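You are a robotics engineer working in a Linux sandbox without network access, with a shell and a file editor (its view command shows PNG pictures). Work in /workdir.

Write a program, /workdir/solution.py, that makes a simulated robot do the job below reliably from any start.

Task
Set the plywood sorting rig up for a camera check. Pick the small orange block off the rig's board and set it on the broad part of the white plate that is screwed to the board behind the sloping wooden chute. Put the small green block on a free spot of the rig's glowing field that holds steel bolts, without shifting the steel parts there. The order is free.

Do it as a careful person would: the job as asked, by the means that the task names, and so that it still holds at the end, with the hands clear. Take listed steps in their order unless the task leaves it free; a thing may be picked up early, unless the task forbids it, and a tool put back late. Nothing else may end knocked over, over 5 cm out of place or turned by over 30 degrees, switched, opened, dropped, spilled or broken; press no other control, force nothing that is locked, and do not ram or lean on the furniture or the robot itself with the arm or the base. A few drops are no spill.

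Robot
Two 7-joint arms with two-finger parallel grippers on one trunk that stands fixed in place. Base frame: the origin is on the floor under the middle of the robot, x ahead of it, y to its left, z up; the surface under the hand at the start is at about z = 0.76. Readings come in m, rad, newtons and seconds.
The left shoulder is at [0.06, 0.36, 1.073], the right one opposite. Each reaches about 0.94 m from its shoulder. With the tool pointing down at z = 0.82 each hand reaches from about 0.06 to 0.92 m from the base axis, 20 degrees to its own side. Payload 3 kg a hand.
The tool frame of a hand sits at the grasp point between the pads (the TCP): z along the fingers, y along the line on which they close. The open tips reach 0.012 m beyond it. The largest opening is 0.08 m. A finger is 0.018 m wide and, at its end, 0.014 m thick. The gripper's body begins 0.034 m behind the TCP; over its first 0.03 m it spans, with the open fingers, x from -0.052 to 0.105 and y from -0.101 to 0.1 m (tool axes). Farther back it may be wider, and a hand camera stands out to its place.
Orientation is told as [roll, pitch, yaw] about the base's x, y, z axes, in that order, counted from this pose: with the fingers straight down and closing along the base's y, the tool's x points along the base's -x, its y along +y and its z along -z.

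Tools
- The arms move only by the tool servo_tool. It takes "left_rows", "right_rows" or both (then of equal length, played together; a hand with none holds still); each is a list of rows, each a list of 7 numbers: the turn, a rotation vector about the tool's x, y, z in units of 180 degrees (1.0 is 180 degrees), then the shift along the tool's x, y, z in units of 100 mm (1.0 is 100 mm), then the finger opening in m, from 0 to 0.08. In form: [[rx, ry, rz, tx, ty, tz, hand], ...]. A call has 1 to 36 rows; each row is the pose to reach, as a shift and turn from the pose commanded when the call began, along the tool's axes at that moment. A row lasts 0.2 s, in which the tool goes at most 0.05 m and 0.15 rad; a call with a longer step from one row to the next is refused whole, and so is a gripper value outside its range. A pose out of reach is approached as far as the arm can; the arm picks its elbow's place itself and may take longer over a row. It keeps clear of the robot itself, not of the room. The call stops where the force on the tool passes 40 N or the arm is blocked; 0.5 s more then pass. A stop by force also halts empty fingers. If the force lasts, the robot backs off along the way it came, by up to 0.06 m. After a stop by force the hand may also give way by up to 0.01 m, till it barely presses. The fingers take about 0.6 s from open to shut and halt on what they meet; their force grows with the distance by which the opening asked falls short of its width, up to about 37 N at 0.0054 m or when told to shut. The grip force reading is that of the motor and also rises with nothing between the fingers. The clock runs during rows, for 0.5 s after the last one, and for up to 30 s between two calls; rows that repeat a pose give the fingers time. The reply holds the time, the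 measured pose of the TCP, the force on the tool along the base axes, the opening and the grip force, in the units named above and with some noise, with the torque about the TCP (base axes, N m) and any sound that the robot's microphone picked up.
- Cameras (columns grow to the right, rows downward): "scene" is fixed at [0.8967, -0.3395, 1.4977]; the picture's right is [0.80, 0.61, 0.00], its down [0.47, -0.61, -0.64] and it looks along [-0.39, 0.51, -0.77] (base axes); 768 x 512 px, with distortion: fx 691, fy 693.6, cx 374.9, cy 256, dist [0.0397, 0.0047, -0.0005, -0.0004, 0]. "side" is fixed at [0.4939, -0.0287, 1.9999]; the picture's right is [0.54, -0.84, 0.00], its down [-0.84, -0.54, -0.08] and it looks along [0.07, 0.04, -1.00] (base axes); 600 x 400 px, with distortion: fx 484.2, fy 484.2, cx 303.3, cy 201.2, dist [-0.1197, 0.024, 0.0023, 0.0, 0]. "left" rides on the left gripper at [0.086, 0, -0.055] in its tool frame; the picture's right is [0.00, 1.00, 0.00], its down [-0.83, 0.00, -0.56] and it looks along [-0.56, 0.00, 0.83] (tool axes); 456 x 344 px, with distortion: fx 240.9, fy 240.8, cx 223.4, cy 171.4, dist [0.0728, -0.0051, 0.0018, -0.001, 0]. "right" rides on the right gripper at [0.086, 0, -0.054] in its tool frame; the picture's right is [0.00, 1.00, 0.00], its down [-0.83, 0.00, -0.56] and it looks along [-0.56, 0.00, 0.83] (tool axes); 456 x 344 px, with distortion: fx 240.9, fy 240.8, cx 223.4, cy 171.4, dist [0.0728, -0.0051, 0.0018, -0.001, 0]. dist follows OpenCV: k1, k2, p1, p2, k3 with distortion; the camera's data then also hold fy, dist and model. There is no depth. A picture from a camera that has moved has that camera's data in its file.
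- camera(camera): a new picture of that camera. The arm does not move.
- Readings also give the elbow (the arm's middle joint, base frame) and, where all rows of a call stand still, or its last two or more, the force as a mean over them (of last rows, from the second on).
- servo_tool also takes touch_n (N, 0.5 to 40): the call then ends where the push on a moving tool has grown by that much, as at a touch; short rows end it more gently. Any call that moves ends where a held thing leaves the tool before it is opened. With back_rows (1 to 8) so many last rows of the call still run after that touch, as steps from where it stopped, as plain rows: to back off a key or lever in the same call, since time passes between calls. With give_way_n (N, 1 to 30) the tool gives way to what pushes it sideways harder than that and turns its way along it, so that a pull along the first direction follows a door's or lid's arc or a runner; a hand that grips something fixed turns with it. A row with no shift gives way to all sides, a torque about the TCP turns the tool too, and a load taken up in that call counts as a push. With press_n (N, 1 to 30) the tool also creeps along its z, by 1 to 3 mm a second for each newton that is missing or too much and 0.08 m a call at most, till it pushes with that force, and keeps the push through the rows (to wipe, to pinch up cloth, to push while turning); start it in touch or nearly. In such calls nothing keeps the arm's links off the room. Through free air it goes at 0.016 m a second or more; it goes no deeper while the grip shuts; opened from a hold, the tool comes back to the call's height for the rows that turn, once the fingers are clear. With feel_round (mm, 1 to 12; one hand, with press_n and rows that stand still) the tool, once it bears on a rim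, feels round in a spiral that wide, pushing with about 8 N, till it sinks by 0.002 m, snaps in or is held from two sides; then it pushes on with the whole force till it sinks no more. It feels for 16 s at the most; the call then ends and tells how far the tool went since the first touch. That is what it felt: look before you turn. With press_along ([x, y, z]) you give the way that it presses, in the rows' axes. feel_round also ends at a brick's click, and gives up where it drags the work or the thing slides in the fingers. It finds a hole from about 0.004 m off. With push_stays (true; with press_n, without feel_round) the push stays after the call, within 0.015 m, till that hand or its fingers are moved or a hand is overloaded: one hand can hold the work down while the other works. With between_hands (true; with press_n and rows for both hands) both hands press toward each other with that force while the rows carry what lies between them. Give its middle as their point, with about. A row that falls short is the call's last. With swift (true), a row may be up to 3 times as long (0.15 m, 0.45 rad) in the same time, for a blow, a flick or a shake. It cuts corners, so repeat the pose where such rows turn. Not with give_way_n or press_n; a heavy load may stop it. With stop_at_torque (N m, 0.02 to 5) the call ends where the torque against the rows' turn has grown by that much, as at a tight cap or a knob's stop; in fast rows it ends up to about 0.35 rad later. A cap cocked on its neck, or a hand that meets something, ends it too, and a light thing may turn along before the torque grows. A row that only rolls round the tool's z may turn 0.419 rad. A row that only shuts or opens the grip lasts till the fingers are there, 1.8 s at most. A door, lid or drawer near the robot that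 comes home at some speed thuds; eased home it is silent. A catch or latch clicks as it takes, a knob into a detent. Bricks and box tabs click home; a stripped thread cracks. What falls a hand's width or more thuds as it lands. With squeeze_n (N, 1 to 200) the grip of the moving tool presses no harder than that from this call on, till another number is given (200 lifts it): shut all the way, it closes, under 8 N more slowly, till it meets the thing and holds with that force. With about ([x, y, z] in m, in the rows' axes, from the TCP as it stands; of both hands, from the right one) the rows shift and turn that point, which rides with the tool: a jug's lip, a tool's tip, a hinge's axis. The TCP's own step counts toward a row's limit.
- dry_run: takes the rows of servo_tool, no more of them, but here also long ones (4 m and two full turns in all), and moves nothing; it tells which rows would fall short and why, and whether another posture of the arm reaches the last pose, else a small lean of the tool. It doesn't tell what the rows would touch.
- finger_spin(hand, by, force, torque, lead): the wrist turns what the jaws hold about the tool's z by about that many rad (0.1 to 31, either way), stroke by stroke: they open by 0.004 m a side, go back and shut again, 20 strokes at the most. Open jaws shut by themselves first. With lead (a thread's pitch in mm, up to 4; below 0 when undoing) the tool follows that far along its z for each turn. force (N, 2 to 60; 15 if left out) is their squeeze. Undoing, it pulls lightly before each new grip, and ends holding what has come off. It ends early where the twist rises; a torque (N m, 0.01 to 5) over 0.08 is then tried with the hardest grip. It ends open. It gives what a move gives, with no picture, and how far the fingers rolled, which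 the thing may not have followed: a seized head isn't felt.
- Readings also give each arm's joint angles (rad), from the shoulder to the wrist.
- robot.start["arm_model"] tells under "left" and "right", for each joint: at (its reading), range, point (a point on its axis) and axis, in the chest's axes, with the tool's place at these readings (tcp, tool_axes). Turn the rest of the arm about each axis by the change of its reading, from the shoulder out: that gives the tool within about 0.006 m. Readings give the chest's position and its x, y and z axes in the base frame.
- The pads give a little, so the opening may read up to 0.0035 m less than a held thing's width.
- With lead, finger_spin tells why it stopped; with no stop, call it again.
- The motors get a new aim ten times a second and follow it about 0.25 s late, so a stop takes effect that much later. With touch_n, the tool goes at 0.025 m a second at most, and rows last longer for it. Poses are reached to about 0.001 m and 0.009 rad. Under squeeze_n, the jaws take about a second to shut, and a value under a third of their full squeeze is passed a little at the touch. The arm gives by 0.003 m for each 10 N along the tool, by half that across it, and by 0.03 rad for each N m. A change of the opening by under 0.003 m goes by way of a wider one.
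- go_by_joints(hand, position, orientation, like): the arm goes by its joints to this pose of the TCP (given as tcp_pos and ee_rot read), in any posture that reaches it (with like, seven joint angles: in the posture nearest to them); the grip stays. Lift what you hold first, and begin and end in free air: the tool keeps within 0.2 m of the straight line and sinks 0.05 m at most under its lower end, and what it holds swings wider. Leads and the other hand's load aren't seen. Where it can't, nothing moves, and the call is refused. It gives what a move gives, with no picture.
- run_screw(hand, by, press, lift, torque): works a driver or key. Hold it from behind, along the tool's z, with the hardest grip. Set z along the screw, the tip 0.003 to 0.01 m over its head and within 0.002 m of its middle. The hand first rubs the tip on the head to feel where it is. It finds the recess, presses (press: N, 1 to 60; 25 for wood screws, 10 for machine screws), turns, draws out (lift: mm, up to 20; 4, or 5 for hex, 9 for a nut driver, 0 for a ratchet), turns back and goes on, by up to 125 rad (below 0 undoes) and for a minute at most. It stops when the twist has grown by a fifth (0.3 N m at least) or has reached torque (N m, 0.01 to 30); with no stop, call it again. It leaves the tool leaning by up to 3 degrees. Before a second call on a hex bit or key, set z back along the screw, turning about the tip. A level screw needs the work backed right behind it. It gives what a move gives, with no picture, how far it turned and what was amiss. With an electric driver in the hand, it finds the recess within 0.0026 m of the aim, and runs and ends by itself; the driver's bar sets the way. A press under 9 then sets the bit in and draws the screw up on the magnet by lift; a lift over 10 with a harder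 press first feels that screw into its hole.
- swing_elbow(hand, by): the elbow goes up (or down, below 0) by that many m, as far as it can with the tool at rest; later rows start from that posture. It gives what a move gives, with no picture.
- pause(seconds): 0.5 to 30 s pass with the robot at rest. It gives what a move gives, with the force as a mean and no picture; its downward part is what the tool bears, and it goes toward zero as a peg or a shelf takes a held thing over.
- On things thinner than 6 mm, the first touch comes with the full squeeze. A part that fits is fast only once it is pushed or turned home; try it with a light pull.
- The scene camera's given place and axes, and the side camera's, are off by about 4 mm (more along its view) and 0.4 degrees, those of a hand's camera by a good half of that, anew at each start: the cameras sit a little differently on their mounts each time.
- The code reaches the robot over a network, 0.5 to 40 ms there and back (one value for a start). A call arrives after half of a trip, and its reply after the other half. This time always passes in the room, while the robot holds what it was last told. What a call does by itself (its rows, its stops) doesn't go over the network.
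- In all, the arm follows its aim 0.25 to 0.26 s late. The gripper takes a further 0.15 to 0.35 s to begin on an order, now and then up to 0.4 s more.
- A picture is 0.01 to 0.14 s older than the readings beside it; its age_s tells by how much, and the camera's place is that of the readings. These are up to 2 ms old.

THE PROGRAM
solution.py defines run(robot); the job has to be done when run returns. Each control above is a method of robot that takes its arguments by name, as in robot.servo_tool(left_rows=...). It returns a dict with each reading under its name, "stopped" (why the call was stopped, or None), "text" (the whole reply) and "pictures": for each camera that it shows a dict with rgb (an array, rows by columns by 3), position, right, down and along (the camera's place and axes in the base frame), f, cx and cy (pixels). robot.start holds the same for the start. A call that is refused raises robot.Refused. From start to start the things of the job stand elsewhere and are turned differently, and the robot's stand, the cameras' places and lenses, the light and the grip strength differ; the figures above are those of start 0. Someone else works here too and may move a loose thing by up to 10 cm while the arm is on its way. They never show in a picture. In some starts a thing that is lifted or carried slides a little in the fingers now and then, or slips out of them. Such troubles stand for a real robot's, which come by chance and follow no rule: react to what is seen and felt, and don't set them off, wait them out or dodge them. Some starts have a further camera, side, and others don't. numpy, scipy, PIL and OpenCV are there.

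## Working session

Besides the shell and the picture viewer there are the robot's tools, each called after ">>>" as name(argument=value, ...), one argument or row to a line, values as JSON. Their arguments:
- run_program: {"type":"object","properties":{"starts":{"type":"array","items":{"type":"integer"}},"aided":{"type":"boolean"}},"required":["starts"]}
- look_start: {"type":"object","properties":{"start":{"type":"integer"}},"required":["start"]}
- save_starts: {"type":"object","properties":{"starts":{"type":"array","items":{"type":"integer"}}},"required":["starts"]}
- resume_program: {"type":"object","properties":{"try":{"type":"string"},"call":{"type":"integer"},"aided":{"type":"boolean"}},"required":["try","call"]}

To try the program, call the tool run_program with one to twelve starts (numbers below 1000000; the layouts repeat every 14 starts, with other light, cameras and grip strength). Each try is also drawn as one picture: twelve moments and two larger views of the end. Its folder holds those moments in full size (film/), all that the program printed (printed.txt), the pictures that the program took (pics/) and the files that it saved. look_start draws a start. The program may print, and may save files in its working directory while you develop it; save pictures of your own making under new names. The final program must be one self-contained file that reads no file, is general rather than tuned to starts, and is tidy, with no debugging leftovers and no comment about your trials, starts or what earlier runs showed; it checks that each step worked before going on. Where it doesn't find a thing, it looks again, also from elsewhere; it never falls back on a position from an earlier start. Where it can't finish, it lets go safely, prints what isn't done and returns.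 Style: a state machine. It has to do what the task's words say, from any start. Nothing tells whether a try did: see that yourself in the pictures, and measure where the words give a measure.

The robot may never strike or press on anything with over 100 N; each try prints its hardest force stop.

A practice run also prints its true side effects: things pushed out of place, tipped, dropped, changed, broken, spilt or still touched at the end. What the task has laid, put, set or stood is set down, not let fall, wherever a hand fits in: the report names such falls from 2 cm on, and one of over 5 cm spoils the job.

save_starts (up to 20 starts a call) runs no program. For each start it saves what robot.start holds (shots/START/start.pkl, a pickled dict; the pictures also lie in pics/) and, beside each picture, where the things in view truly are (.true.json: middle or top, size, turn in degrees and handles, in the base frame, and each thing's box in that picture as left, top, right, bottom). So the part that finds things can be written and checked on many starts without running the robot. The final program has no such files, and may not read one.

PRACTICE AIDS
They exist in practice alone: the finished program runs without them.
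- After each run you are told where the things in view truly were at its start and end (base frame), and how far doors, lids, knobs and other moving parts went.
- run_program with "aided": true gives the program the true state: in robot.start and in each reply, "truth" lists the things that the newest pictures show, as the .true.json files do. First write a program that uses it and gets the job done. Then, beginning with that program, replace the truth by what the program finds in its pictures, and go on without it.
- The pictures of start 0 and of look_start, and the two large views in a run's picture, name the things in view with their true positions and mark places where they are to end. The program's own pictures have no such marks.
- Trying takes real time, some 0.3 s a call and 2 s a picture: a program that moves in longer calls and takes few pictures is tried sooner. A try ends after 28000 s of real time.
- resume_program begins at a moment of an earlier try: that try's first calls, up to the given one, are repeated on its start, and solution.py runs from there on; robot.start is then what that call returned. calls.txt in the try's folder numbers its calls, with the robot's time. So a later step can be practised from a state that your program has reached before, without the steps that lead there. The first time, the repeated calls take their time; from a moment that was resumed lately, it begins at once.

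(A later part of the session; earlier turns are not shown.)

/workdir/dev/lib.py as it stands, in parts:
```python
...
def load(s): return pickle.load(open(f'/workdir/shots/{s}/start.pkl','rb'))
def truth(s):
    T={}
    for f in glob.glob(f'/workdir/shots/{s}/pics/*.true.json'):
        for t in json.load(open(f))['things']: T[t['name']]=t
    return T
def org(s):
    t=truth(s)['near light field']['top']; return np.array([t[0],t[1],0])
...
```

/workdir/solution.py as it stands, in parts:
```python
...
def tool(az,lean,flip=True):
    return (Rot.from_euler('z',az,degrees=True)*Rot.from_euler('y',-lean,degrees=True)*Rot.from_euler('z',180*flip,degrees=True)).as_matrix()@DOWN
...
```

View /tmp/o.png

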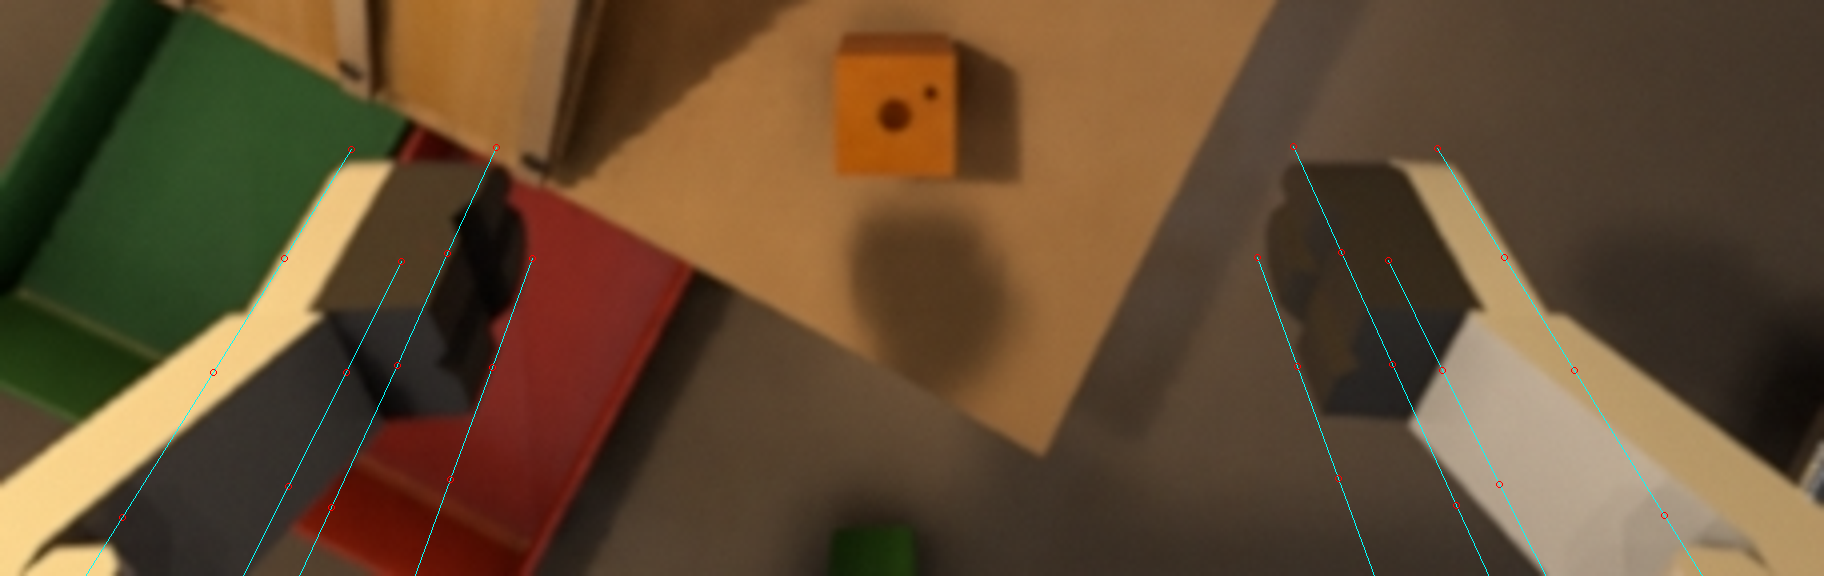

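```bash
cd /workdir; cat > dev/core.py <<'E'
"""Set the plywood sorting rig up for a camera check.

The orange block goes onto the broad part of the white plate, the green block onto a free spot of
the glowing field that holds the steel parts. The plate lies at the edge of the arms' reach and a
lamp hangs over the field, so the hands work leaning outward, with their cameras on top.

A hand's pose is [x, y, z, heading, lean]: the TCP in the base frame, the compass direction in
which the fingers lean, and their angle from the vertical.
"""
import itertools
from dataclasses import dataclass

import cv2
import numpy as np
from scipy.optimize import least_squares
from scipy.spatial.transform import Rotation

# ---------------------------------------------------------------------------------------------
# Shapes. The rig's axes start in the middle of the near field, on the top of the board;
# x runs toward the far field, y toward the tower.
# ---------------------------------------------------------------------------------------------

TABLE_Z = 0.76
BOARD_HEIGHT = 0.06
PLATE_HEIGHT = 0.007
CLUTTER_HEIGHT = 0.028
BIN_SIZE = (0.104, 0.074, 0.028)
BIN_WALL = 0.004
BLOCK_WIDTH = 0.022

# Rectangles are (x from, x to, y from, y to).
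BOARD = (-0.080, 0.210, -0.272, 0.088)
TRAY = (-0.056, 0.195, -0.072, 0.069)
CHUTE = (-0.080, -0.014, -0.163, -0.074)
PLATE = (0.015, 0.111, -0.224, -0.082)
PLATE_WINDOWS = ((0.057, 0.070, -0.132, -0.108), (0.038, 0.087, -0.216, -0.160))
PLATE_SEAT = (0.055, 0.108, -0.156, -0.086)
PLATE_SPOTS = ((0.086, -0.124), (0.083, -0.132), (0.078, -0.138), (0.070, -0.142))
FIELDS = (((-0.0415, -0.052), (0.039, -0.052), (0.043, 0.0515), (-0.0415, 0.0515)),
          ((0.058, -0.052), (0.165, -0.052), (0.165, 0.0515), (0.060, 0.0515)))

# Solid parts of the rig: a rectangle, then z from and z to.
RIG_SOLIDS = (
    (*BOARD, -BOARD_HEIGHT, 0.0),
    (*PLATE, 0.0, PLATE_HEIGHT),
    (0.055, 0.195, -0.245, -0.183, 0.0, 0.022),    # wire loom
    (-0.056, -0.045, -0.072, 0.069, 0.0, 0.016),   # tray rims and divider
    (-0.056, 0.195, -0.072, -0.056, 0.0, 0.016),
    (-0.056, 0.195, 0.055, 0.069, 0.0, 0.016),
    (0.170, 0.195, -0.072, 0.069, 0.0, 0.018),
    (0.043, 0.058, -0.056, 0.055, 0.0, 0.005),
    (0.133, 0.158, -0.082, -0.068, 0.0, 0.035),    # stop beside the far field
    (-0.040, -0.014, -0.163, -0.074, 0.0, 0.035),  # prop under the chute
    (0.044, 0.250, 0.060, 0.110, -BOARD_HEIGHT, 0.36),  # tower
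    (0.070, 0.240, 0.035, 0.090, 0.0, 0.20),       # electronics
    (0.050, 0.160, 0.000, 0.090, 0.14, 0.34),      # flat cable
    (0.040, 0.080, -0.048, 0.090, 0.31, 0.36),     # beam with the rig's camera
    (-0.048, 0.080, -0.054, -0.004, 0.32, 0.375),  # boom with the lamp
)
CHUTE_RAMP = ((-0.078, 0.011), (-0.019, 0.065))    # (x, z) of both ends of its top side
CHUTE_THICKNESS = 0.012

# The arm: shoulder to wrist when stretched, and the wrist's place beside and behind the TCP.
ARM_LENGTH = 0.719
WRIST_BESIDE = 0.088
WRIST_BEHIND = 0.207
TOOL_DOWN = np.diag([-1.0, 1.0, -1.0])
SIDE = {"left": 1, "right": -1}

APPROACH_OPENING = 0.046
RELEASE_OPENING = 0.030
HOVER = 0.065
LIFT = 0.022
MAX_ROWS = 36
ROW_TIME = 0.2


def rot_z(angle):
    c, s = np.cos(angle), np.sin(angle)
    return np.array([[c, -s, 0.0], [s, c, 0.0], [0.0, 0.0, 1.0]])


def wrap(angle, period):
    return (angle + period / 2) % period - period / 2


def corners(rect):
    x0, x1, y0, y1 = rect
    return np.array([(x0, y0), (x1, y0), (x1, y1), (x0, y1)])


def inside(rect, point, margin=0.0):
    x0, x1, y0, y1 = rect
    x, y = point[..., 0], point[..., 1]
    return (x >= x0 - margin) & (x <= x1 + margin) & (y >= y0 - margin) & (y <= y1 + margin)


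def at_height(points, z):
    points = np.asarray(points, float)
    return np.concatenate([points, np.full(points.shape[:-1] + (1,), z)], axis=-1)


def grid(*axes):
    return np.array(list(itertools.product(*axes)), float)


@dataclass
class Frame:
    """An upright frame in the base frame."""
    origin: np.ndarray
    yaw: float

    def to_base(self, points):
        return np.asarray(points, float) @ rot_z(self.yaw).T + self.origin

    def to_local(self, points):
        return (np.asarray(points, float) - self.origin) @ rot_z(self.yaw)


@dataclass
class Box:
    centre: np.ndarray
    axes: np.ndarray
    size: np.ndarray

    @property
    def yaw(self):
        return np.arctan2(self.axes[1, 0], self.axes[0, 0])

    @property
    def foot(self):
        return self.centre[2] - self.size[2] / 2

    def corners(self):
        return (grid(*[(-0.5, 0.5)] * 3) * self.size) @ self.axes.T + self.centre

    def distance(self, points):
        """Signed distance of points from the surface."""
        beyond = np.abs((points - self.centre) @ self.axes) - self.size / 2
        return np.linalg.norm(np.maximum(beyond, 0), axis=-1) + np.minimum(beyond.max(axis=-1), 0)


def solid(frame, limits):
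    low, high = np.reshape(limits, (3, 2)).T
    return Box(frame.to_base((low + high) / 2), rot_z(frame.yaw), high - low)


# ---------------------------------------------------------------------------------------------
# Seeing
# ---------------------------------------------------------------------------------------------

class View:
    """A picture with its camera, and maps of the tints that tell the things apart."""

    def __init__(self, picture):
        self.origin = np.array(picture["position"], float)
        self.axes = np.array([picture[name] for name in ("right", "down", "along")], float)
        self.focal = np.array([picture["f"], picture.get("fy", picture["f"])], float)
        self.centre = np.array([picture["cx"], picture["cy"]], float)
        self.dist = np.array(picture.get("dist", np.zeros(5)), float)
        self.rgb = cv2.GaussianBlur(np.asarray(picture["rgb"], np.float32), (0, 0), 0.7)
        self.limit = np.array(self.rgb.shape[1::-1]) - 1
        r, g, b = cv2.split(self.rgb)

        def over(first, second):
            return (first - second) / (first + second + 8)

        peak = max(float(np.percentile(g, 99.7)), 170.0)
        self.tints = {
            "orange": np.minimum(over(g, b), 2 * over(r, g)),
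            "green": over(g, np.maximum(r, b)),
            "red": over(r, g) - over(g, b) / 2,
            "white": -over(r, b),
            "glow": np.where(over(r, b) > 0.02, np.clip((g / peak - 0.6) / 0.3, 0, 1), 0),
        }

    def project(self, points):
        local = (np.asarray(points, float) - self.origin) @ self.axes.T
        plane = np.clip(local[..., :2] / np.maximum(local[..., 2:], 1e-3), -1.3, 1.3)
        x, y = plane[..., 0], plane[..., 1]
        k1, k2, p1, p2, k3 = self.dist
        r2 = x * x + y * y
        gain = 1 + r2 * (k1 + r2 * (k2 + r2 * k3))
        bent = np.stack([x * gain + 2 * p1 * x * y + p2 * (r2 + 2 * x * x),
                         y * gain + p1 * (r2 + 2 * y * y) + 2 * p2 * x * y], axis=-1)
        return bent * self.focal + self.centre

    def shows(self, pixels):
        return np.all((pixels >= 0) & (pixels <= self.limit), axis=-1)

    def point_at(self, pixel, z):
        """Where the ray through a pixel meets the level z."""
        bent = ((np.asarray(pixel, float) - self.centre) / self.focal).reshape(1, 1, 2)
        ray = np.append(cv2.undistortPoints(bent, np.eye(3), self.dist).ravel(), 1) @ self.axes
        return self.origin + ray * (z - self.origin[2]) / min(ray[2], -1e-3)

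    def silhouette(self, points):
        mask = np.zeros(self.rgb.shape[:2], np.uint8)
        hull = cv2.convexHull(np.round(self.project(points) * 16).astype(np.int32))
        return cv2.fillConvexPoly(mask, hull, 1, shift=4).astype(bool)


def sample(image, pixels):
    """Values of an image at a two-dimensional array of pixels."""
    return cv2.remap(image.astype(np.float32), pixels.astype(np.float32), None, cv2.INTER_LINEAR)


def outline_samples(view, shapes):
    """Points along the outlines of convex shapes, as weights of their stacked corners."""
    pixels = view.project(np.vstack(shapes))
    weights, normals, owners, first = [], [], [], 0
    for owner, shape in enumerate(shapes):
        own = pixels[first:first + len(shape)]
        loop = first + cv2.convexHull(own.astype(np.float32), returnPoints=False).ravel()
        for a, b in zip(loop, np.roll(loop, -1)):
            edge = pixels[b] - pixels[a]
            length = np.linalg.norm(edge)
            count = int(np.clip(length / 3, 1, 24))
            normal = np.array([edge[1], -edge[0]]) / max(length, 1e-6)
            normal *= np.sign(normal @ (pixels[a] - own.mean(axis=0)))
            for part in (np.arange(count) + 0.5) / count:
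                row = np.zeros(len(pixels))
                row[a], row[b] = 1 - part, part
                weights.append(row)
                normals.append(normal)
                owners.append(owner)
        first += len(shape)
    return np.array(weights), np.array(normals), np.array(owners)


def snap(view, tint, shapes_of, guess, step, reaches, signs=None):
    """Fit the outlines of shapes_of(values) to edges where a tint falls by at least step.

    A sign of -1 marks a shape that is a hole. Returns the fitted values and the share of the
    outline in the picture that then lies on such an edge.
    """
    values, share = np.array(guess, float), 0.0
    for reach in reaches:
        shapes = shapes_of(values)
        weights, normals, owners = outline_samples(view, shapes)
        pixels = view.project(weights @ np.vstack(shapes))
        offsets = np.arange(-reach - 1.5, reach + 1.51, 0.25)
        lines = pixels[:, None] + offsets[:, None] * normals[:, None]
        profile = sample(view.tints[tint], lines)
        if signs is not None:
            profile *= np.array(signs)[owners, None]
        fall = profile[:, :-12] - profile[:, 12:]
        crest = np.maximum(fall - 0.8 * fall.max(axis=1, keepdims=True), 0) + 1e-9
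        edge = crest @ offsets[6:-6] / crest.sum(axis=1)
        visible = view.shows(lines).all(axis=1)
        found = visible & (fall.max(axis=1) > step)
        if found.sum() < 8:
            return values, 0.0
        edges = (pixels + edge[:, None] * normals)[found]

        def misfit(trial):
            moved = view.project(weights[found] @ np.vstack(shapes_of(trial)))
            return np.sum((moved - edges) * normals[found], axis=1)

        fit = least_squares(misfit, values, loss="cauchy", f_scale=max(reach / 4, 0.6),
                            x_scale="jac", max_nfev=8)
        values = fit.x
        share = np.sum(np.abs(fit.fun) < 1.3) / max(visible.sum(), len(visible) / 2)
    return values, share


def spot_rig(views):
    """A rough frame of the rig from the glow of its two fields, or None."""
    cell, level = 0.004, TABLE_Z + BOARD_HEIGHT
    xs, ys = np.arange(0.2, 1.3, cell), np.arange(-0.7, 0.7, cell)
    plane = at_height(np.stack(np.meshgrid(xs, ys, indexing="ij"), axis=-1), level)
    glow = sum(sample(view.tints["glow"], view.project(plane)) for view in views)
    half, best = 48, (0.35, None)
    for yaw in np.radians(np.arange(-60, 61, 3)):
        lit = np.zeros((2 * half + 1,) * 2, np.float32)
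        for outline in FIELDS:
            cells = (at_height(outline, 0) @ rot_z(yaw).T)[:, 1::-1] / cell + half
            cv2.fillConvexPoly(lit, np.round(cells).astype(np.int32), 1)
        pattern = 2.5 * lit - 1.5 * cv2.dilate(lit, np.ones((9, 9), np.uint8))
        match = cv2.matchTemplate(glow, pattern / lit.sum(), cv2.TM_CCORR)
        i, j = np.unravel_index(match.argmax(), match.shape)
        if match[i, j] > best[0]:
            best = match[i, j], Frame(plane[i + half, j + half], yaw)
    return best[1]


def fit_flat_part(view, frame, tint, outlines, level, step, signs=None):
    """The frame in which flat outlines at a level match the picture, or None."""
    def frame_of(values):
        return Frame(np.append(values[:2], frame.origin[2]), values[2])

    def shapes_of(values):
        return [frame_of(values).to_base(at_height(outline, level)) for outline in outlines]

    values, share = snap(view, tint, shapes_of, [*frame.origin[:2], frame.yaw], step,
                         (16, 10, 5, 3), signs)
    return frame_of(values) if share > 0.45 else None


def fit_rig(view, rig):
    return fit_flat_part(view, rig, "glow", FIELDS, 0.0, 0.4)


def fit_plate(view, rig):
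    outlines = [corners(rect) for rect in (PLATE, *PLATE_WINDOWS)]
    plate = fit_flat_part(view, rig, "white", outlines, PLATE_HEIGHT, 0.06, (1, -1, -1))
    seat = at_height(PLATE_SPOTS[0], 0)
    if plate is None or np.linalg.norm(plate.to_base(seat) - rig.to_base(seat)) > 0.02:
        return None
    return plate


def floor_under(rig, point):
    """Height of the surface on which a thing at this place rests."""
    local = rig.to_local(point)
    if inside(PLATE, local) and not inside(PLATE_WINDOWS[1], local, -0.008):
        return rig.origin[2] + PLATE_HEIGHT
    return rig.origin[2] - (0.0 if inside(BOARD, local) else BOARD_HEIGHT)


def blobs(view, tint, thresholds):
    """Patches of a tint at each of the thresholds: mask, area and middle."""
    for threshold in thresholds:
        mask = (view.tints[tint] > threshold).astype(np.uint8)
        mask = cv2.morphologyEx(mask, cv2.MORPH_OPEN, np.ones((3, 3), np.uint8))
        count, labels, stats, middles = cv2.connectedComponentsWithStats(mask)
        for label in range(1, count):
            if stats[label, cv2.CC_STAT_AREA] >= 40:
                yield labels == label, stats[label, cv2.CC_STAT_AREA], middles[label]


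def overlap(first, second):
    return np.sum(first & second) / max(np.sum(first | second), 1)


def fit_box(view, tint, mask, centre, size, step):
    """Fit a box that rests on a level to a patch. Returns how well it fits, and the box."""
    def box_of(values):
        return Box(np.append(values[:2], centre[2]), rot_z(values[2]), np.array(size))

    period = np.pi / 2 if size[0] == size[1] else np.pi
    guess = max(([*centre[:2], yaw] for yaw in np.arange(0, period, np.pi / 16)),
                key=lambda values: overlap(mask, view.silhouette(box_of(values).corners())))
    reach = max(np.sqrt(mask.sum()) / 5, 3)
    values, share = snap(view, tint, lambda values: [box_of(values).corners()], guess, step,
                         (reach, 3, 3))
    box = box_of(values)
    return (share + overlap(mask, view.silhouette(box.corners()))) / 2, box


def find_box(view, rig, tint, sizes, allowed):
    """The best fitting box of a tint and one of the sizes whose middle is allowed, or None."""
    thresholds, step = {"orange": ((0.62, 0.53, 0.44), 0.13), "green": ((0.17, 0.1, 0.03), 0.08),
                        "red": ((0.3, 0.2), 0.12)}[tint]
    best, tried = (0.62, None), []
    for mask, area, middle in blobs(view, tint, thresholds):
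        if any(np.linalg.norm(middle - other) < 1.5 and 0.8 < area / known < 1.25
               for other, known in tried):
            continue
        tried.append((middle, area))
        for size, level in itertools.product(sizes, (PLATE_HEIGHT, 0.0, -BOARD_HEIGHT)):
            floor = rig.origin[2] + level
            centre = view.point_at(middle, floor + size[2] / 2)
            if abs(floor_under(rig, centre) - floor) > 0.001 or not allowed(centre):
                continue
            expected = view.silhouette(Box(centre, np.eye(3), np.array(size)).corners()).sum()
            if 0.5 * expected < area < 1.6 * expected:
                best = max(best, fit_box(view, tint, mask, centre, size, step),
                           key=lambda result: result[0])
    return best[1]


def field_marks(view, rig, outline):
    """Points of a glowing field, in the rig's axes, at which something lies; None if out of view."""
    outline = np.array(outline)
    low, high = outline[[0, 3], 0].max() + 0.003, outline[[1, 2], 0].min() - 0.003
    cells = at_height(np.stack(np.meshgrid(np.arange(low, high, 0.001),
                                           np.arange(-0.049, 0.049, 0.001)), axis=-1), 0)
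    pixels = view.project(rig.to_base(cells))
    shown = view.shows(pixels)
    if shown.mean() < 0.6:
        return None
    colours = sample(view.rgb, pixels)
    unlike = np.abs(colours - np.median(colours[shown], axis=0)).max(axis=-1) > 28
    marks = cv2.morphologyEx((unlike & shown).astype(np.uint8), cv2.MORPH_CLOSE,
                             np.ones((3, 3), np.uint8))
    marks = cv2.morphologyEx(marks, cv2.MORPH_OPEN, np.ones((2, 2), np.uint8))
    return cells[marks > 0]


# ---------------------------------------------------------------------------------------------
# Room for the hand
# ---------------------------------------------------------------------------------------------

def tool_axes(poses):
    """The tool's x, y and z as columns, for one pose or many."""
    heading, lean = poses[..., 3], poses[..., 4]
    ch, sh, cl, sl = np.cos(heading), np.sin(heading), np.cos(lean), np.sin(lean)
    return np.stack([np.stack([ch * cl, sh * cl, sl], axis=-1),
                     np.stack([sh, -ch, 0 * sh], axis=-1),
                     np.stack([ch * sl, sh * sl, -cl], axis=-1)], axis=-1)


def tool_to_base(poses, points):
    return poses[:, None, :3] + np.einsum("nij,mj->nmi", tool_axes(poses), points)


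def raised(pose, height):
    return pose + np.array([0, 0, height, 0, 0])


def hand_spheres():
    """The hand behind its fingers, as rows of x, y, z and radius in the tool's axes."""
    across = np.linspace(-0.092, 0.092, 15)
    return np.vstack([
        grid((-0.011, 0.011), across, [-0.042], [0.008]),
        grid((-0.016, 0.016), across, [-0.066], [0.010]),
        grid((-0.018, 0.018), across[::2], [-0.090], [0.012]),
        grid([-0.050], (-0.014, 0, 0.014), (-0.045, -0.063, -0.081), [0.003]),   # sensor box
        grid([0.097], [0], [-0.068], [0.025]),                                   # camera
        grid([0.055], [0], [-0.080], [0.015]),
        grid((-0.014, 0.014), (-0.045, -0.070), [-0.120], [0.024]),              # wrist
        grid([0], [0], np.linspace(-0.125, -0.255, 6), [0.048]),
    ])


def finger_points(opening):
    rows = []
    for z, thickness in ((0.012, 0.014), (0.0, 0.015), (-0.012, 0.018), (-0.026, 0.025)):
        ys = opening / 2 + np.array([0, 0.5, 1]) * thickness
        rows.append(grid((-0.009, 0, 0.009), [*ys, *-ys], [z]))
    return np.vstack(rows)


HAND_SPHERES = hand_spheres()


class Room:
    """The solid things around the hands."""

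    def __init__(self, rig, bins, others):
        self.rig, self.bins = rig, bins
        self.table = rig.origin[2] - BOARD_HEIGHT
        self.boxes = [solid(rig, limits) for limits in RIG_SOLIDS] + [self.chute()] + others
        for box in bins:
            frame, (x, y, z) = Frame(box.centre, box.yaw), box.size / 2
            self.boxes += [solid(frame, (*rect, -z, z)) for rect in (
                (-x, x, -y, BIN_WALL - y), (-x, x, y - BIN_WALL, y),
                (-x, BIN_WALL - x, -y, y), (x - BIN_WALL, x, -y, y))]

    def chute(self):
        (x0, z0), (x1, z1) = CHUTE_RAMP
        axes = Rotation.from_euler("y", -np.arctan2(z1 - z0, x1 - x0)).as_matrix()
        top = np.array([x0 + x1, CHUTE[2] + CHUTE[3], z0 + z1]) / 2
        size = np.array([np.hypot(x1 - x0, z1 - z0), CHUTE[3] - CHUTE[2], CHUTE_THICKNESS])
        centre = self.rig.to_base(top - axes[:, 2] * CHUTE_THICKNESS / 2)
        return Box(centre, rot_z(self.rig.yaw) @ axes, size)

    def distance(self, points):
        nearest = points[..., 2] - self.table
        for box in self.boxes:
            nearest = np.minimum(nearest, box.distance(points))
        return nearest

    def hand_gap(self, poses):
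        """Free space around the hand's body; it also stays above low things on the table."""
        centres = tool_to_base(poses, HAND_SPHERES[:, :3])
        gaps = np.minimum(self.distance(centres), centres[..., 2] - self.table - CLUTTER_HEIGHT)
        return (gaps - HAND_SPHERES[:, 3]).min(axis=1)

    def gap(self, poses, points):
        """Free space around points that ride with the tool."""
        return self.distance(tool_to_base(poses, points)).min(axis=1)

    def side_gap(self, poses, points, floor):
        """Free space beside points that are meant to come close to the floor under them."""
        places = tool_to_base(poses, points)
        gaps = [box.distance(places).min(axis=1) for box in self.boxes
                if box.corners()[:, 2].max() > floor + 0.002]
        return np.min(gaps, axis=0)

    def over_things(self, points):
        """Which points are above a bin, the chute or the far side of the tray's rim."""
        over = inside(CHUTE, self.rig.to_local(points), 0.015)
        for box in self.bins:
            x, y, _ = box.size / 2
            over |= inside((-x, x, -y, y), Frame(box.centre, box.yaw).to_local(points), 0.025)
        return over


def stretch_left(shoulder, poses):
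    """How much farther the arm could stretch at these poses."""
    along = tool_axes(poses)[..., 2]
    inward = shoulder - (poses[..., :3] - WRIST_BEHIND * along)
    behind = np.sum(inward * along, axis=-1)
    beside = np.linalg.norm(inward - behind[..., None] * along, axis=-1)
    return ARM_LENGTH - np.hypot(behind, beside - WRIST_BESIDE)


def shortfall(value, wanted):
    return np.maximum(1 - value / wanted, 0) ** 2


def posture_cost(room, arm, poses, opening, floor):
    """How awkward it is to work at these poses; infinite where it can't be done."""
    stretch = stretch_left(arm.shoulder, poses)
    body = room.hand_gap(poses)
    fingers = room.side_gap(poses, finger_points(opening), floor)
    turn = arm.side * (poses[:, 3] - arm.bearing(poses))
    cost = (3 * shortfall(stretch, 0.03) + 3 * shortfall(body, 0.02)
            + 2 * shortfall(fingers, 0.012) + 0.4 * turn ** 2)
    possible = (stretch > 0.004) & (body > 0.005) & (fingers > 0.002) & (turn > -0.4) & (turn < 1.7)
    return np.where(possible, cost, np.inf)


def pose_around(centre, floor, heading, lean):
    """The pose at which the pads enclose a block that stands there, tips just off the floor."""
    height = 0.012 * np.cos(lean) + 0.009 * np.sin(lean) + 0.003
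    back = 0.003 * np.sin(lean)
    return np.array([centre[0] - back * np.cos(heading), centre[1] - back * np.sin(heading),
                     floor + height, heading, lean])


def spaced(path, spacing):
    """Poses along a path, about this far apart; a radian counts as 0.25 m."""
    steps = np.diff(path, axis=0)
    lengths = np.maximum(np.linalg.norm(steps[:, :3], axis=1),
                         0.25 * np.linalg.norm(steps[:, 3:], axis=1))
    poses = [path[:1]]
    for start, step, length in zip(path, steps, lengths):
        count = max(int(np.ceil(length / spacing)), 1)
        poses.append(start + np.outer(np.arange(1, count + 1) / count, step))
    return np.vstack(poses)


def plan_route(room, start, goal, riders, carrying):
    """A clear path between two poses, or None. A load goes low and around other things."""
    def gaps(poses):
        return np.minimum(room.hand_gap(poses), room.gap(poses, riders))

    margin = min(0.018, gaps(np.array([start, goal])).min() - 0.001)
    tracks = [np.array([start, goal])]
    for depth in (-0.13, -0.19, -0.24):
        bends = np.array([start, goal])
        local = room.rig.to_local(bends[:, :3])
        local[:, 0] = np.minimum(local[:, 0], depth)
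        bends[:, :3] = room.rig.to_base(local)
        tracks.append(np.array([start, *bends, goal]))
    best = (np.inf, None)
    for track in tracks:
        poses = spaced(track, 0.015)
        way = np.append(0, np.cumsum(np.linalg.norm(np.diff(poses[:, :2], axis=0), axis=1)))
        cost = way[-1] * (1 + 4 * carrying * room.over_things(poses[:, :3]).mean())
        if cost >= best[0]:
            continue
        if carrying:
            poses[1:-1, 2] = min(start[2], goal[2])
        tight = np.ones(len(poses), bool)
        for _ in range(25):
            tight[tight] = gaps(poses[tight]) < margin
            if not tight.any():
                break
            poses[tight, 2] += 0.006
        poses[:, 2] = np.max(poses[:, 2] - np.abs(way[:, None] - way), axis=1)
        path = np.vstack([start, poses, goal])
        cost += np.abs(np.diff(path[:, 2])).sum()
        if cost < best[0] and gaps(spaced(path, 0.015)).min() > margin - 0.004:
            best = cost, path
    return best[1]


# ---------------------------------------------------------------------------------------------
# Moving
# ---------------------------------------------------------------------------------------------

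class Setback(Exception):
    """A step did not work; the job goes on from a safe pose."""


class Arm:
    def __init__(self, robot, name):
        self.robot, self.name, self.side = robot, name, SIDE[name]
        self.reading = robot.start
        chest = np.array(self.reading["chest axes"]).T
        self.shoulder = (np.array(self.reading["chest position"])
                         + chest @ self.reading["arm_model"][name]["point"][0])
        self.home = np.array([0.45, 0.40 * self.side, 1.04, 0.0, 0.2])
        self.grip = 0.08

    @property
    def position(self):
        return np.array(self.reading[self.name + "_tcp_pos"], float)

    @property
    def axes(self):
        return Rotation.from_euler("xyz", self.reading[self.name + "_ee_rot"]).as_matrix() @ TOOL_DOWN

    @property
    def opening(self):
        return self.reading[self.name + "_opening"]

    @property
    def pose(self):
        _, across, along = self.axes.T
        heading = self.unwrap(np.arctan2(across[0], -across[1]))
        lean = np.arctan2(along[0] * np.cos(heading) + along[1] * np.sin(heading), -along[2])
        return np.array([*self.position, heading, lean])

    def unwrap(self, heading):
        """The turn of a heading that lies within the wrist's range."""
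        return wrap(heading - self.side, 2 * np.pi) + self.side

    def bearing(self, points):
        return np.arctan2(points[..., 1] - self.shoulder[1], points[..., 0] - self.shoulder[0])

    def rows(self, poses):
        turns = Rotation.from_matrix(self.axes.T @ tool_axes(poses)).as_rotvec() / np.pi
        shifts = (poses[:, :3] - self.position) @ self.axes * 10
        rows = np.column_stack([turns, shifts, np.full(len(poses), self.grip)])
        return {self.name + "_rows": rows.tolist()}

    def reaches(self, poses):
        try:
            reply = self.robot.dry_run(**self.rows(np.array(poses)))
        except self.robot.Refused:
            return False
        return "fall short" not in reply["text"]

    def send(self, poses, **options):
        self.reading = self.robot.servo_tool(**self.rows(poses), **options)
        return self.reading["stopped"]

    def follow(self, path, speed, **options):
        """Go along a path, easing in and out. Returns why the arm stopped early, or None."""
        path = np.vstack([self.pose, path])
        steps = np.diff(path, axis=0)
        times = np.maximum(np.linalg.norm(steps[:, :3], axis=1) / speed,
                           np.linalg.norm(steps[:, 3:], axis=1) / 0.62) + 1e-6
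        times = np.append(0, np.cumsum(times)) / ROW_TIME
        count = int(np.ceil(times[-1])) + 2
        pace = np.minimum(np.minimum(np.arange(count), np.arange(count)[::-1]) + 1, 3)
        ticks = np.cumsum(pace) / pace.sum() * times[-1]
        poses = np.column_stack([np.interp(ticks, times, column) for column in path.T])
        for part in np.array_split(poses, int(np.ceil(count / MAX_ROWS))):
            stopped = self.send(part, **options)
            if stopped:
                return stopped
        return None

    def move(self, path, speed):
        """Go along a path and make sure that the hand arrived."""
        path = np.atleast_2d(path)
        stopped = self.follow(path, speed)
        if stopped:
            raise Setback(f"the {self.name} arm stopped: {stopped}")
        error = self.pose - path[-1]
        if np.linalg.norm(error[:3]) > 0.008 or np.abs(error[3:]).max() > 0.06:
            raise Setback(f"the {self.name} arm fell short of its aim")

    def set_fingers(self, opening):
        self.grip = opening
        self.send(np.array([self.pose] * 3))

    def holds(self):
        return self.grip == 0 and self.opening > BLOCK_WIDTH - 0.006
E
cat > dev/t_perc.py <<'E'
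import sys,time
from lib import *
import core as C
N=[int(a) for a in sys.argv[1:]] or range(34)
for s in N:
    d=load(s);o=org(s);T=truth(s); t0=time.time()
    V={c:C.View(p) for c,p in d['pictures'].items()}
    rig=C.spot_rig([v for c,v in V.items() if c!='side']); r2=C.spot_rig([V['scene']]); t1=time.time()
    f=lambda r:None if r is None else (np.round((r.origin-o)[:2]*1000).tolist(),round(np.degrees(r.yaw)))
    out=f'{s} rig {f(rig)} scene-only {f(r2)} {t1-t0:.1f}s'
    rig=C.Frame(o+[0,0,.82],0.)
    for c in ('scene','side','right'):
        out+=f' |{c}'
        for tint,nm,sizes in (('orange','small orange block',[(.022,.022,.027)]),('green','green test block',[(.022,)*3])):
            b=C.find_box(V[c],rig,tint,sizes,lambda p:np.linalg.norm(rig.to_local(p)[:2]-[-.05,-.15])<.35 and not(tint=='orange' and C.inside(C.TRAY,rig.to_local(p),.01)))
            out+=' None' if b is None else f" {np.round((b.centre-T[nm]['centre'])*1000).astype(int).tolist()}{C.wrap(np.degrees(b.yaw)-T[nm]['yaw'],90):+.0f}"
    print(out,f'{time.time()-t1:.1f}s')
E
cd dev; python3 t_perc.py
```

```text
0 rig ([-6.0, -3.0], 0) scene-only ([-14.0, -3.0], 0) 0.4s |scene [-12, -6, 0]+1 [-13, -7, 0]-3 |side [-6, -3, 0]+2 [-6, -3, 0]+4 |right [2, 1, 0]+2 [2, 0, 0]-7 0.3s
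1 rig ([4.0, 1.0], 0) scene-only ([4.0, 1.0], 0) 0.3s |scene [2, 0, 0]-3 [1, 0, 0]-2 |side [-2, 1, 0]-1 [-1, 0, 0]+2 |right None [-3, -2, 0]+6 0.2s
2 rig ([-4.0, -7.0], 0) scene-only ([-4.0, -7.0], 0) 0.3s |scene [10, -95, -60]+3 None |side [2, -5, 0]+2 [2, -4, 0]+9 |right None [1, 5, 0]-18 0.3s
3 rig ([2.0, -1.0], 0) scene-only ([6.0, 3.0], 0) 0.3s |scene [7, 7, 0]-3 [9, 7, 0]+4 |side [0, 1, 0]+4 [1, 1, 0]+11 |right [0, -2, 0]+1 None 0.3s
4 rig ([4.0, -3.0], 0) scene-only ([4.0, -7.0], 0) 0.3s |scene [5, -4, 1]-6 [5, -2, 0]-10 |side [3, -5, 0]-9 [3, -4, 0]+3 |right [2, 1, 0]-0 [0, 0, 0]-18 0.3s
5 rig ([0.0, -3.0], 0) scene-only ([0.0, -3.0], -3) 0.3s |scene [-1, -7, 0]-9 [1, -5, 0]+11 |side [3, -2, 0]-5 [2, -1, 0]-7 |right None None 0.3s
6 rig ([2.0, 11.0], 0) scene-only ([6.0, 15.0], 0) 0.3s |scene [2, 11, 0]-3 [2, 11, 0]-4 |side [-1, -1, 0]+8 [-1, -1, 0]+8 |right [4, 1, 0]-5 [2, 1, 0]-13 0.3s
7 rig ([-4.0, 5.0], 0) scene-only ([-8.0, 5.0], 0) 0.3s |scene [-7, 5, 0]-4 [-7, 6, 0]-9 |side [0, -1, 0]-2 [0, 0, 0]-1 |right [-3, 0, 0]+2 [-2, 0, 0]+3 0.3s
8 rig ([-2.0, 3.0], 0) scene-only ([-6.0, 11.0], -3) 0.3s |scene [-6, 4, 0]-6 [-7, 4, 0]+3 |side [0, 4, 0]-3 [-1, 5, 0]-0 |right [-2, -1, 0]+4 [-3, -2, 0]+7 0.3s
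9 rig ([2.0, -5.0], 0) scene-only ([6.0, -9.0], 0) 0.3s |scene [7, -9, 0]+3 [7, -10, 0]-4 |side [0, 0, 0]+2 [-1, 1, 0]-2 |right None [-1, -1, 0]+6 0.2s
10 rig ([-2.0, 1.0], 0) scene-only ([-2.0, -7.0], 0) 0.3s |scene [0, -5, 0]-5 [0, -6, 0]+11 |side [-1, -4, 0]+3 [-1, -3, 0]+2 |right [-1, 3, 0]+2 [-3, 2, 0]-6 0.3s
11 rig ([2.0, 1.0], 0) scene-only ([-2.0, 5.0], 0) 0.3s |scene [0, 7, 0]-6 [2, 8, 0]+15 |side [-2, -5, 0]-0 [-1, -5, 0]-1 |right [2, -1, 0]+6 [2, 0, 0]+9 0.3s
12 rig ([-2.0, 3.0], 0) scene-only None 0.3s |scene [-1, 5, 0]-8 [-1, 3, 0]+11 |side [-2, -5, 0]-1 [-3, -4, 0]-5 |right [-4, 2, 0]+4 [-5, 1, 0]-1 0.3s
13 rig ([-2.0, -3.0], 0) scene-only ([-6.0, -19.0], 0) 0.2s |scene [-5, -16, 0]+4 [-5, -16, 0]-6 |side [2, -1, 0]+0 [3, -1, 0]-2 |right None [2, 0, 0]+4 0.3s
14 rig ([-2.0, -7.0], 0) scene-only ([2.0, -15.0], 0) 0.3s |scene [4, -9, 0]-10 [4, -9, 0]+1 |side [0, 4, 0]-11 [0, 5, 0]+2 |right [-1, -2, 0]+7 None 0.3s
15 rig ([0.0, -3.0], 0) scene-only None 0.3s |scene None [-3, -6, 0]+5 |side [1, 0, 0]+3 [1, 0, 0]-0 |right None [0, -2, 0]+9 0.3s
16 rig ([4.0, -3.0], 0) scene-only ([4.0, -3.0], 0) 0.2s |scene [2, -1, 0]-7 [2, 0, 0]-11 |side [-7, -4, 0]-1 [-6, -5, 0]+4 |right [3, 2, 0]+3 [1, 2, 0]+2 0.3s
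17 rig ([2.0, -1.0], 0) scene-only ([-2.0, 3.0], 0) 0.2s |scene [-4, 0, 0]+2 [-5, 1, 0]-8 |side [-4, 1, 0]-2 [-3, 0, 0]+5 |right [5, -3, 0]+6 [5, -3, 0]-3 0.4s
18 rig ([0.0, 1.0], 0) scene-only ([0.0, -11.0], 0) 0.3s |scene [9, -97, -60]+4 [0, -10, 0]+12 |side [-1, 1, 0]+6 [0, 0, 0]+1 |right [3, -2, 0]-6 [1, -3, 0]+2 0.3s
19 rig ([0.0, 1.0], 0) scene-only ([4.0, 1.0], 0) 0.2s |scene [2, 0, 0]+3 [3, 0, 0]-1 |side [-5, 4, 0]+6 [-5, 5, 0]-4 |right [-3, -3, 0]+6 [-2, 0, 0]-6 0.3s
20 rig ([2.0, -1.0], 0) scene-only ([6.0, -1.0], 0) 0.2s |scene None None |side [-5, -1, 0]-3 [-7, 0, 0]-6 |right [0, 3, 0]+3 [0, 4, 0]+2 0.2s
21 rig ([-4.0, -3.0], 0) scene-only ([-4.0, -3.0], 0) 0.2s |scene [-4, -2, 0]-5 [-4, -1, 0]-8 |side [1, -3, 0]+4 [0, -3, 0]-2 |right [-5, -6, 0]+1 [-1, -4, 0]+7 0.3s
22 rig ([2.0, -1.0], 0) scene-only ([2.0, 3.0], -3) 0.3s |scene [2, 3, 0]-6 [3, 5, 0]+5 |side [2, 0, 0]-11 [1, 0, 0]-1 |right [1, 0, 0]+5 [2, -1, 0]-5 0.2s
23 rig ([2.0, -1.0], 0) scene-only ([-2.0, -5.0], 0) 0.3s |scene [0, -4, 0]-3 [0, -3, 0]+4 |side [-2, -4, 1]+2 [-1, -4, 0]-2 |right [3, 0, 0]-5 [1, -1, 0]+6 0.2s
24 rig ([-2.0, 5.0], 0) scene-only ([-6.0, 17.0], 0) 0.2s |scene [-3, 14, 0]-11 [-3, 11, 0]+7 |side [-4, -1, 0]-6 [-4, 0, 0]+1 |right [0, -3, 0]+2 [1, -3, 0]+5 0.3s
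25 rig ([2.0, -3.0], 0) scene-only ([2.0, -7.0], 0) 0.3s |scene [3, -5, 0]-4 [2, -4, 0]-4 |side [4, 2, 0]+22 [4, 2, 0]-4 |right [-2, 2, 0]+2 [-2, 2, 0]-11 0.3s
26 rig ([-2.0, 3.0], 0) scene-only ([-2.0, 7.0], 0) 0.2s |scene [-2, 6, 0]-6 [-1, 3, 0]-24 |side [2, -2, 0]+5 [2, -3, 0]+2 |right [1, 2, 0]+3 [-1, 1, 0]-6 0.3s
27 rig ([-2.0, -3.0], 0) scene-only ([-6.0, -3.0], 0) 0.2s |scene [-6, 0, 0]-4 [-6, 0, 0]-2 |side [1, -1, 0]+1 [1, 1, 0]-0 |right [-1, 0, 0]-0 [0, 0, 0]+5 0.4s
28 rig ([2.0, 1.0], 0) scene-only ([-2.0, 1.0], 0) 0.2s |scene [-1, 0, 0]-3 [-2, 0, 0]+4 |side [-2, -1, 0]+2 [-1, -2, 0]+3 |right [3, -1, 0]+1 [2, -1, 0]+12 0.3s
29 rig ([0.0, 5.0], 0) scene-only ([-8.0, 13.0], 0) 0.2s |scene [-6, 10, 0]-3 [-7, 11, 0]-5 |side [-5, -3, 0]-12 [-6, -1, 0]+1 |right [3, 2, 0]+1 [1, 1, 0]+8 0.2s
30 rig ([0.0, 1.0], 0) scene-only ([-4.0, 1.0], 0) 0.2s |scene [-2, 3, 0]-3 [-3, 2, 0]-1 |side [2, 2, 0]+5 [3, 1, 0]+7 |right [-1, 0, 0]+8 [-3, -2, 0]-9 0.3s
31 rig ([6.0, 3.0], 0) scene-only ([6.0, 3.0], 0) 0.3s |scene [6, 3, 0]+2 [6, 4, 0]-8 |side [-2, -1, 0]+0 [-2, -1, 0]+2 |right [1, -1, 0]+6 [2, -1, 0]-20 0.3s
32 rig ([0.0, -3.0], 0) scene-only ([0.0, -3.0], 0) 0.2s |scene [-1, 0, 0]-3 [-2, 0, 0]+4 |side [-6, 7, 0]+10 [-4, 6, 0]+1 |right None [-7, 0, 0]-14 0.3s
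33 rig ([4.0, -3.0], 0) scene-only ([8.0, -7.0], -3) 0.3s |scene [5, -6, 0]-6 [5, -5, 0]+4 |side [6, 2, 0]-3 [8, 2, 0]+10 |right [2, 0, 0]-11 [5, 0, 0]+29 0.3s
```

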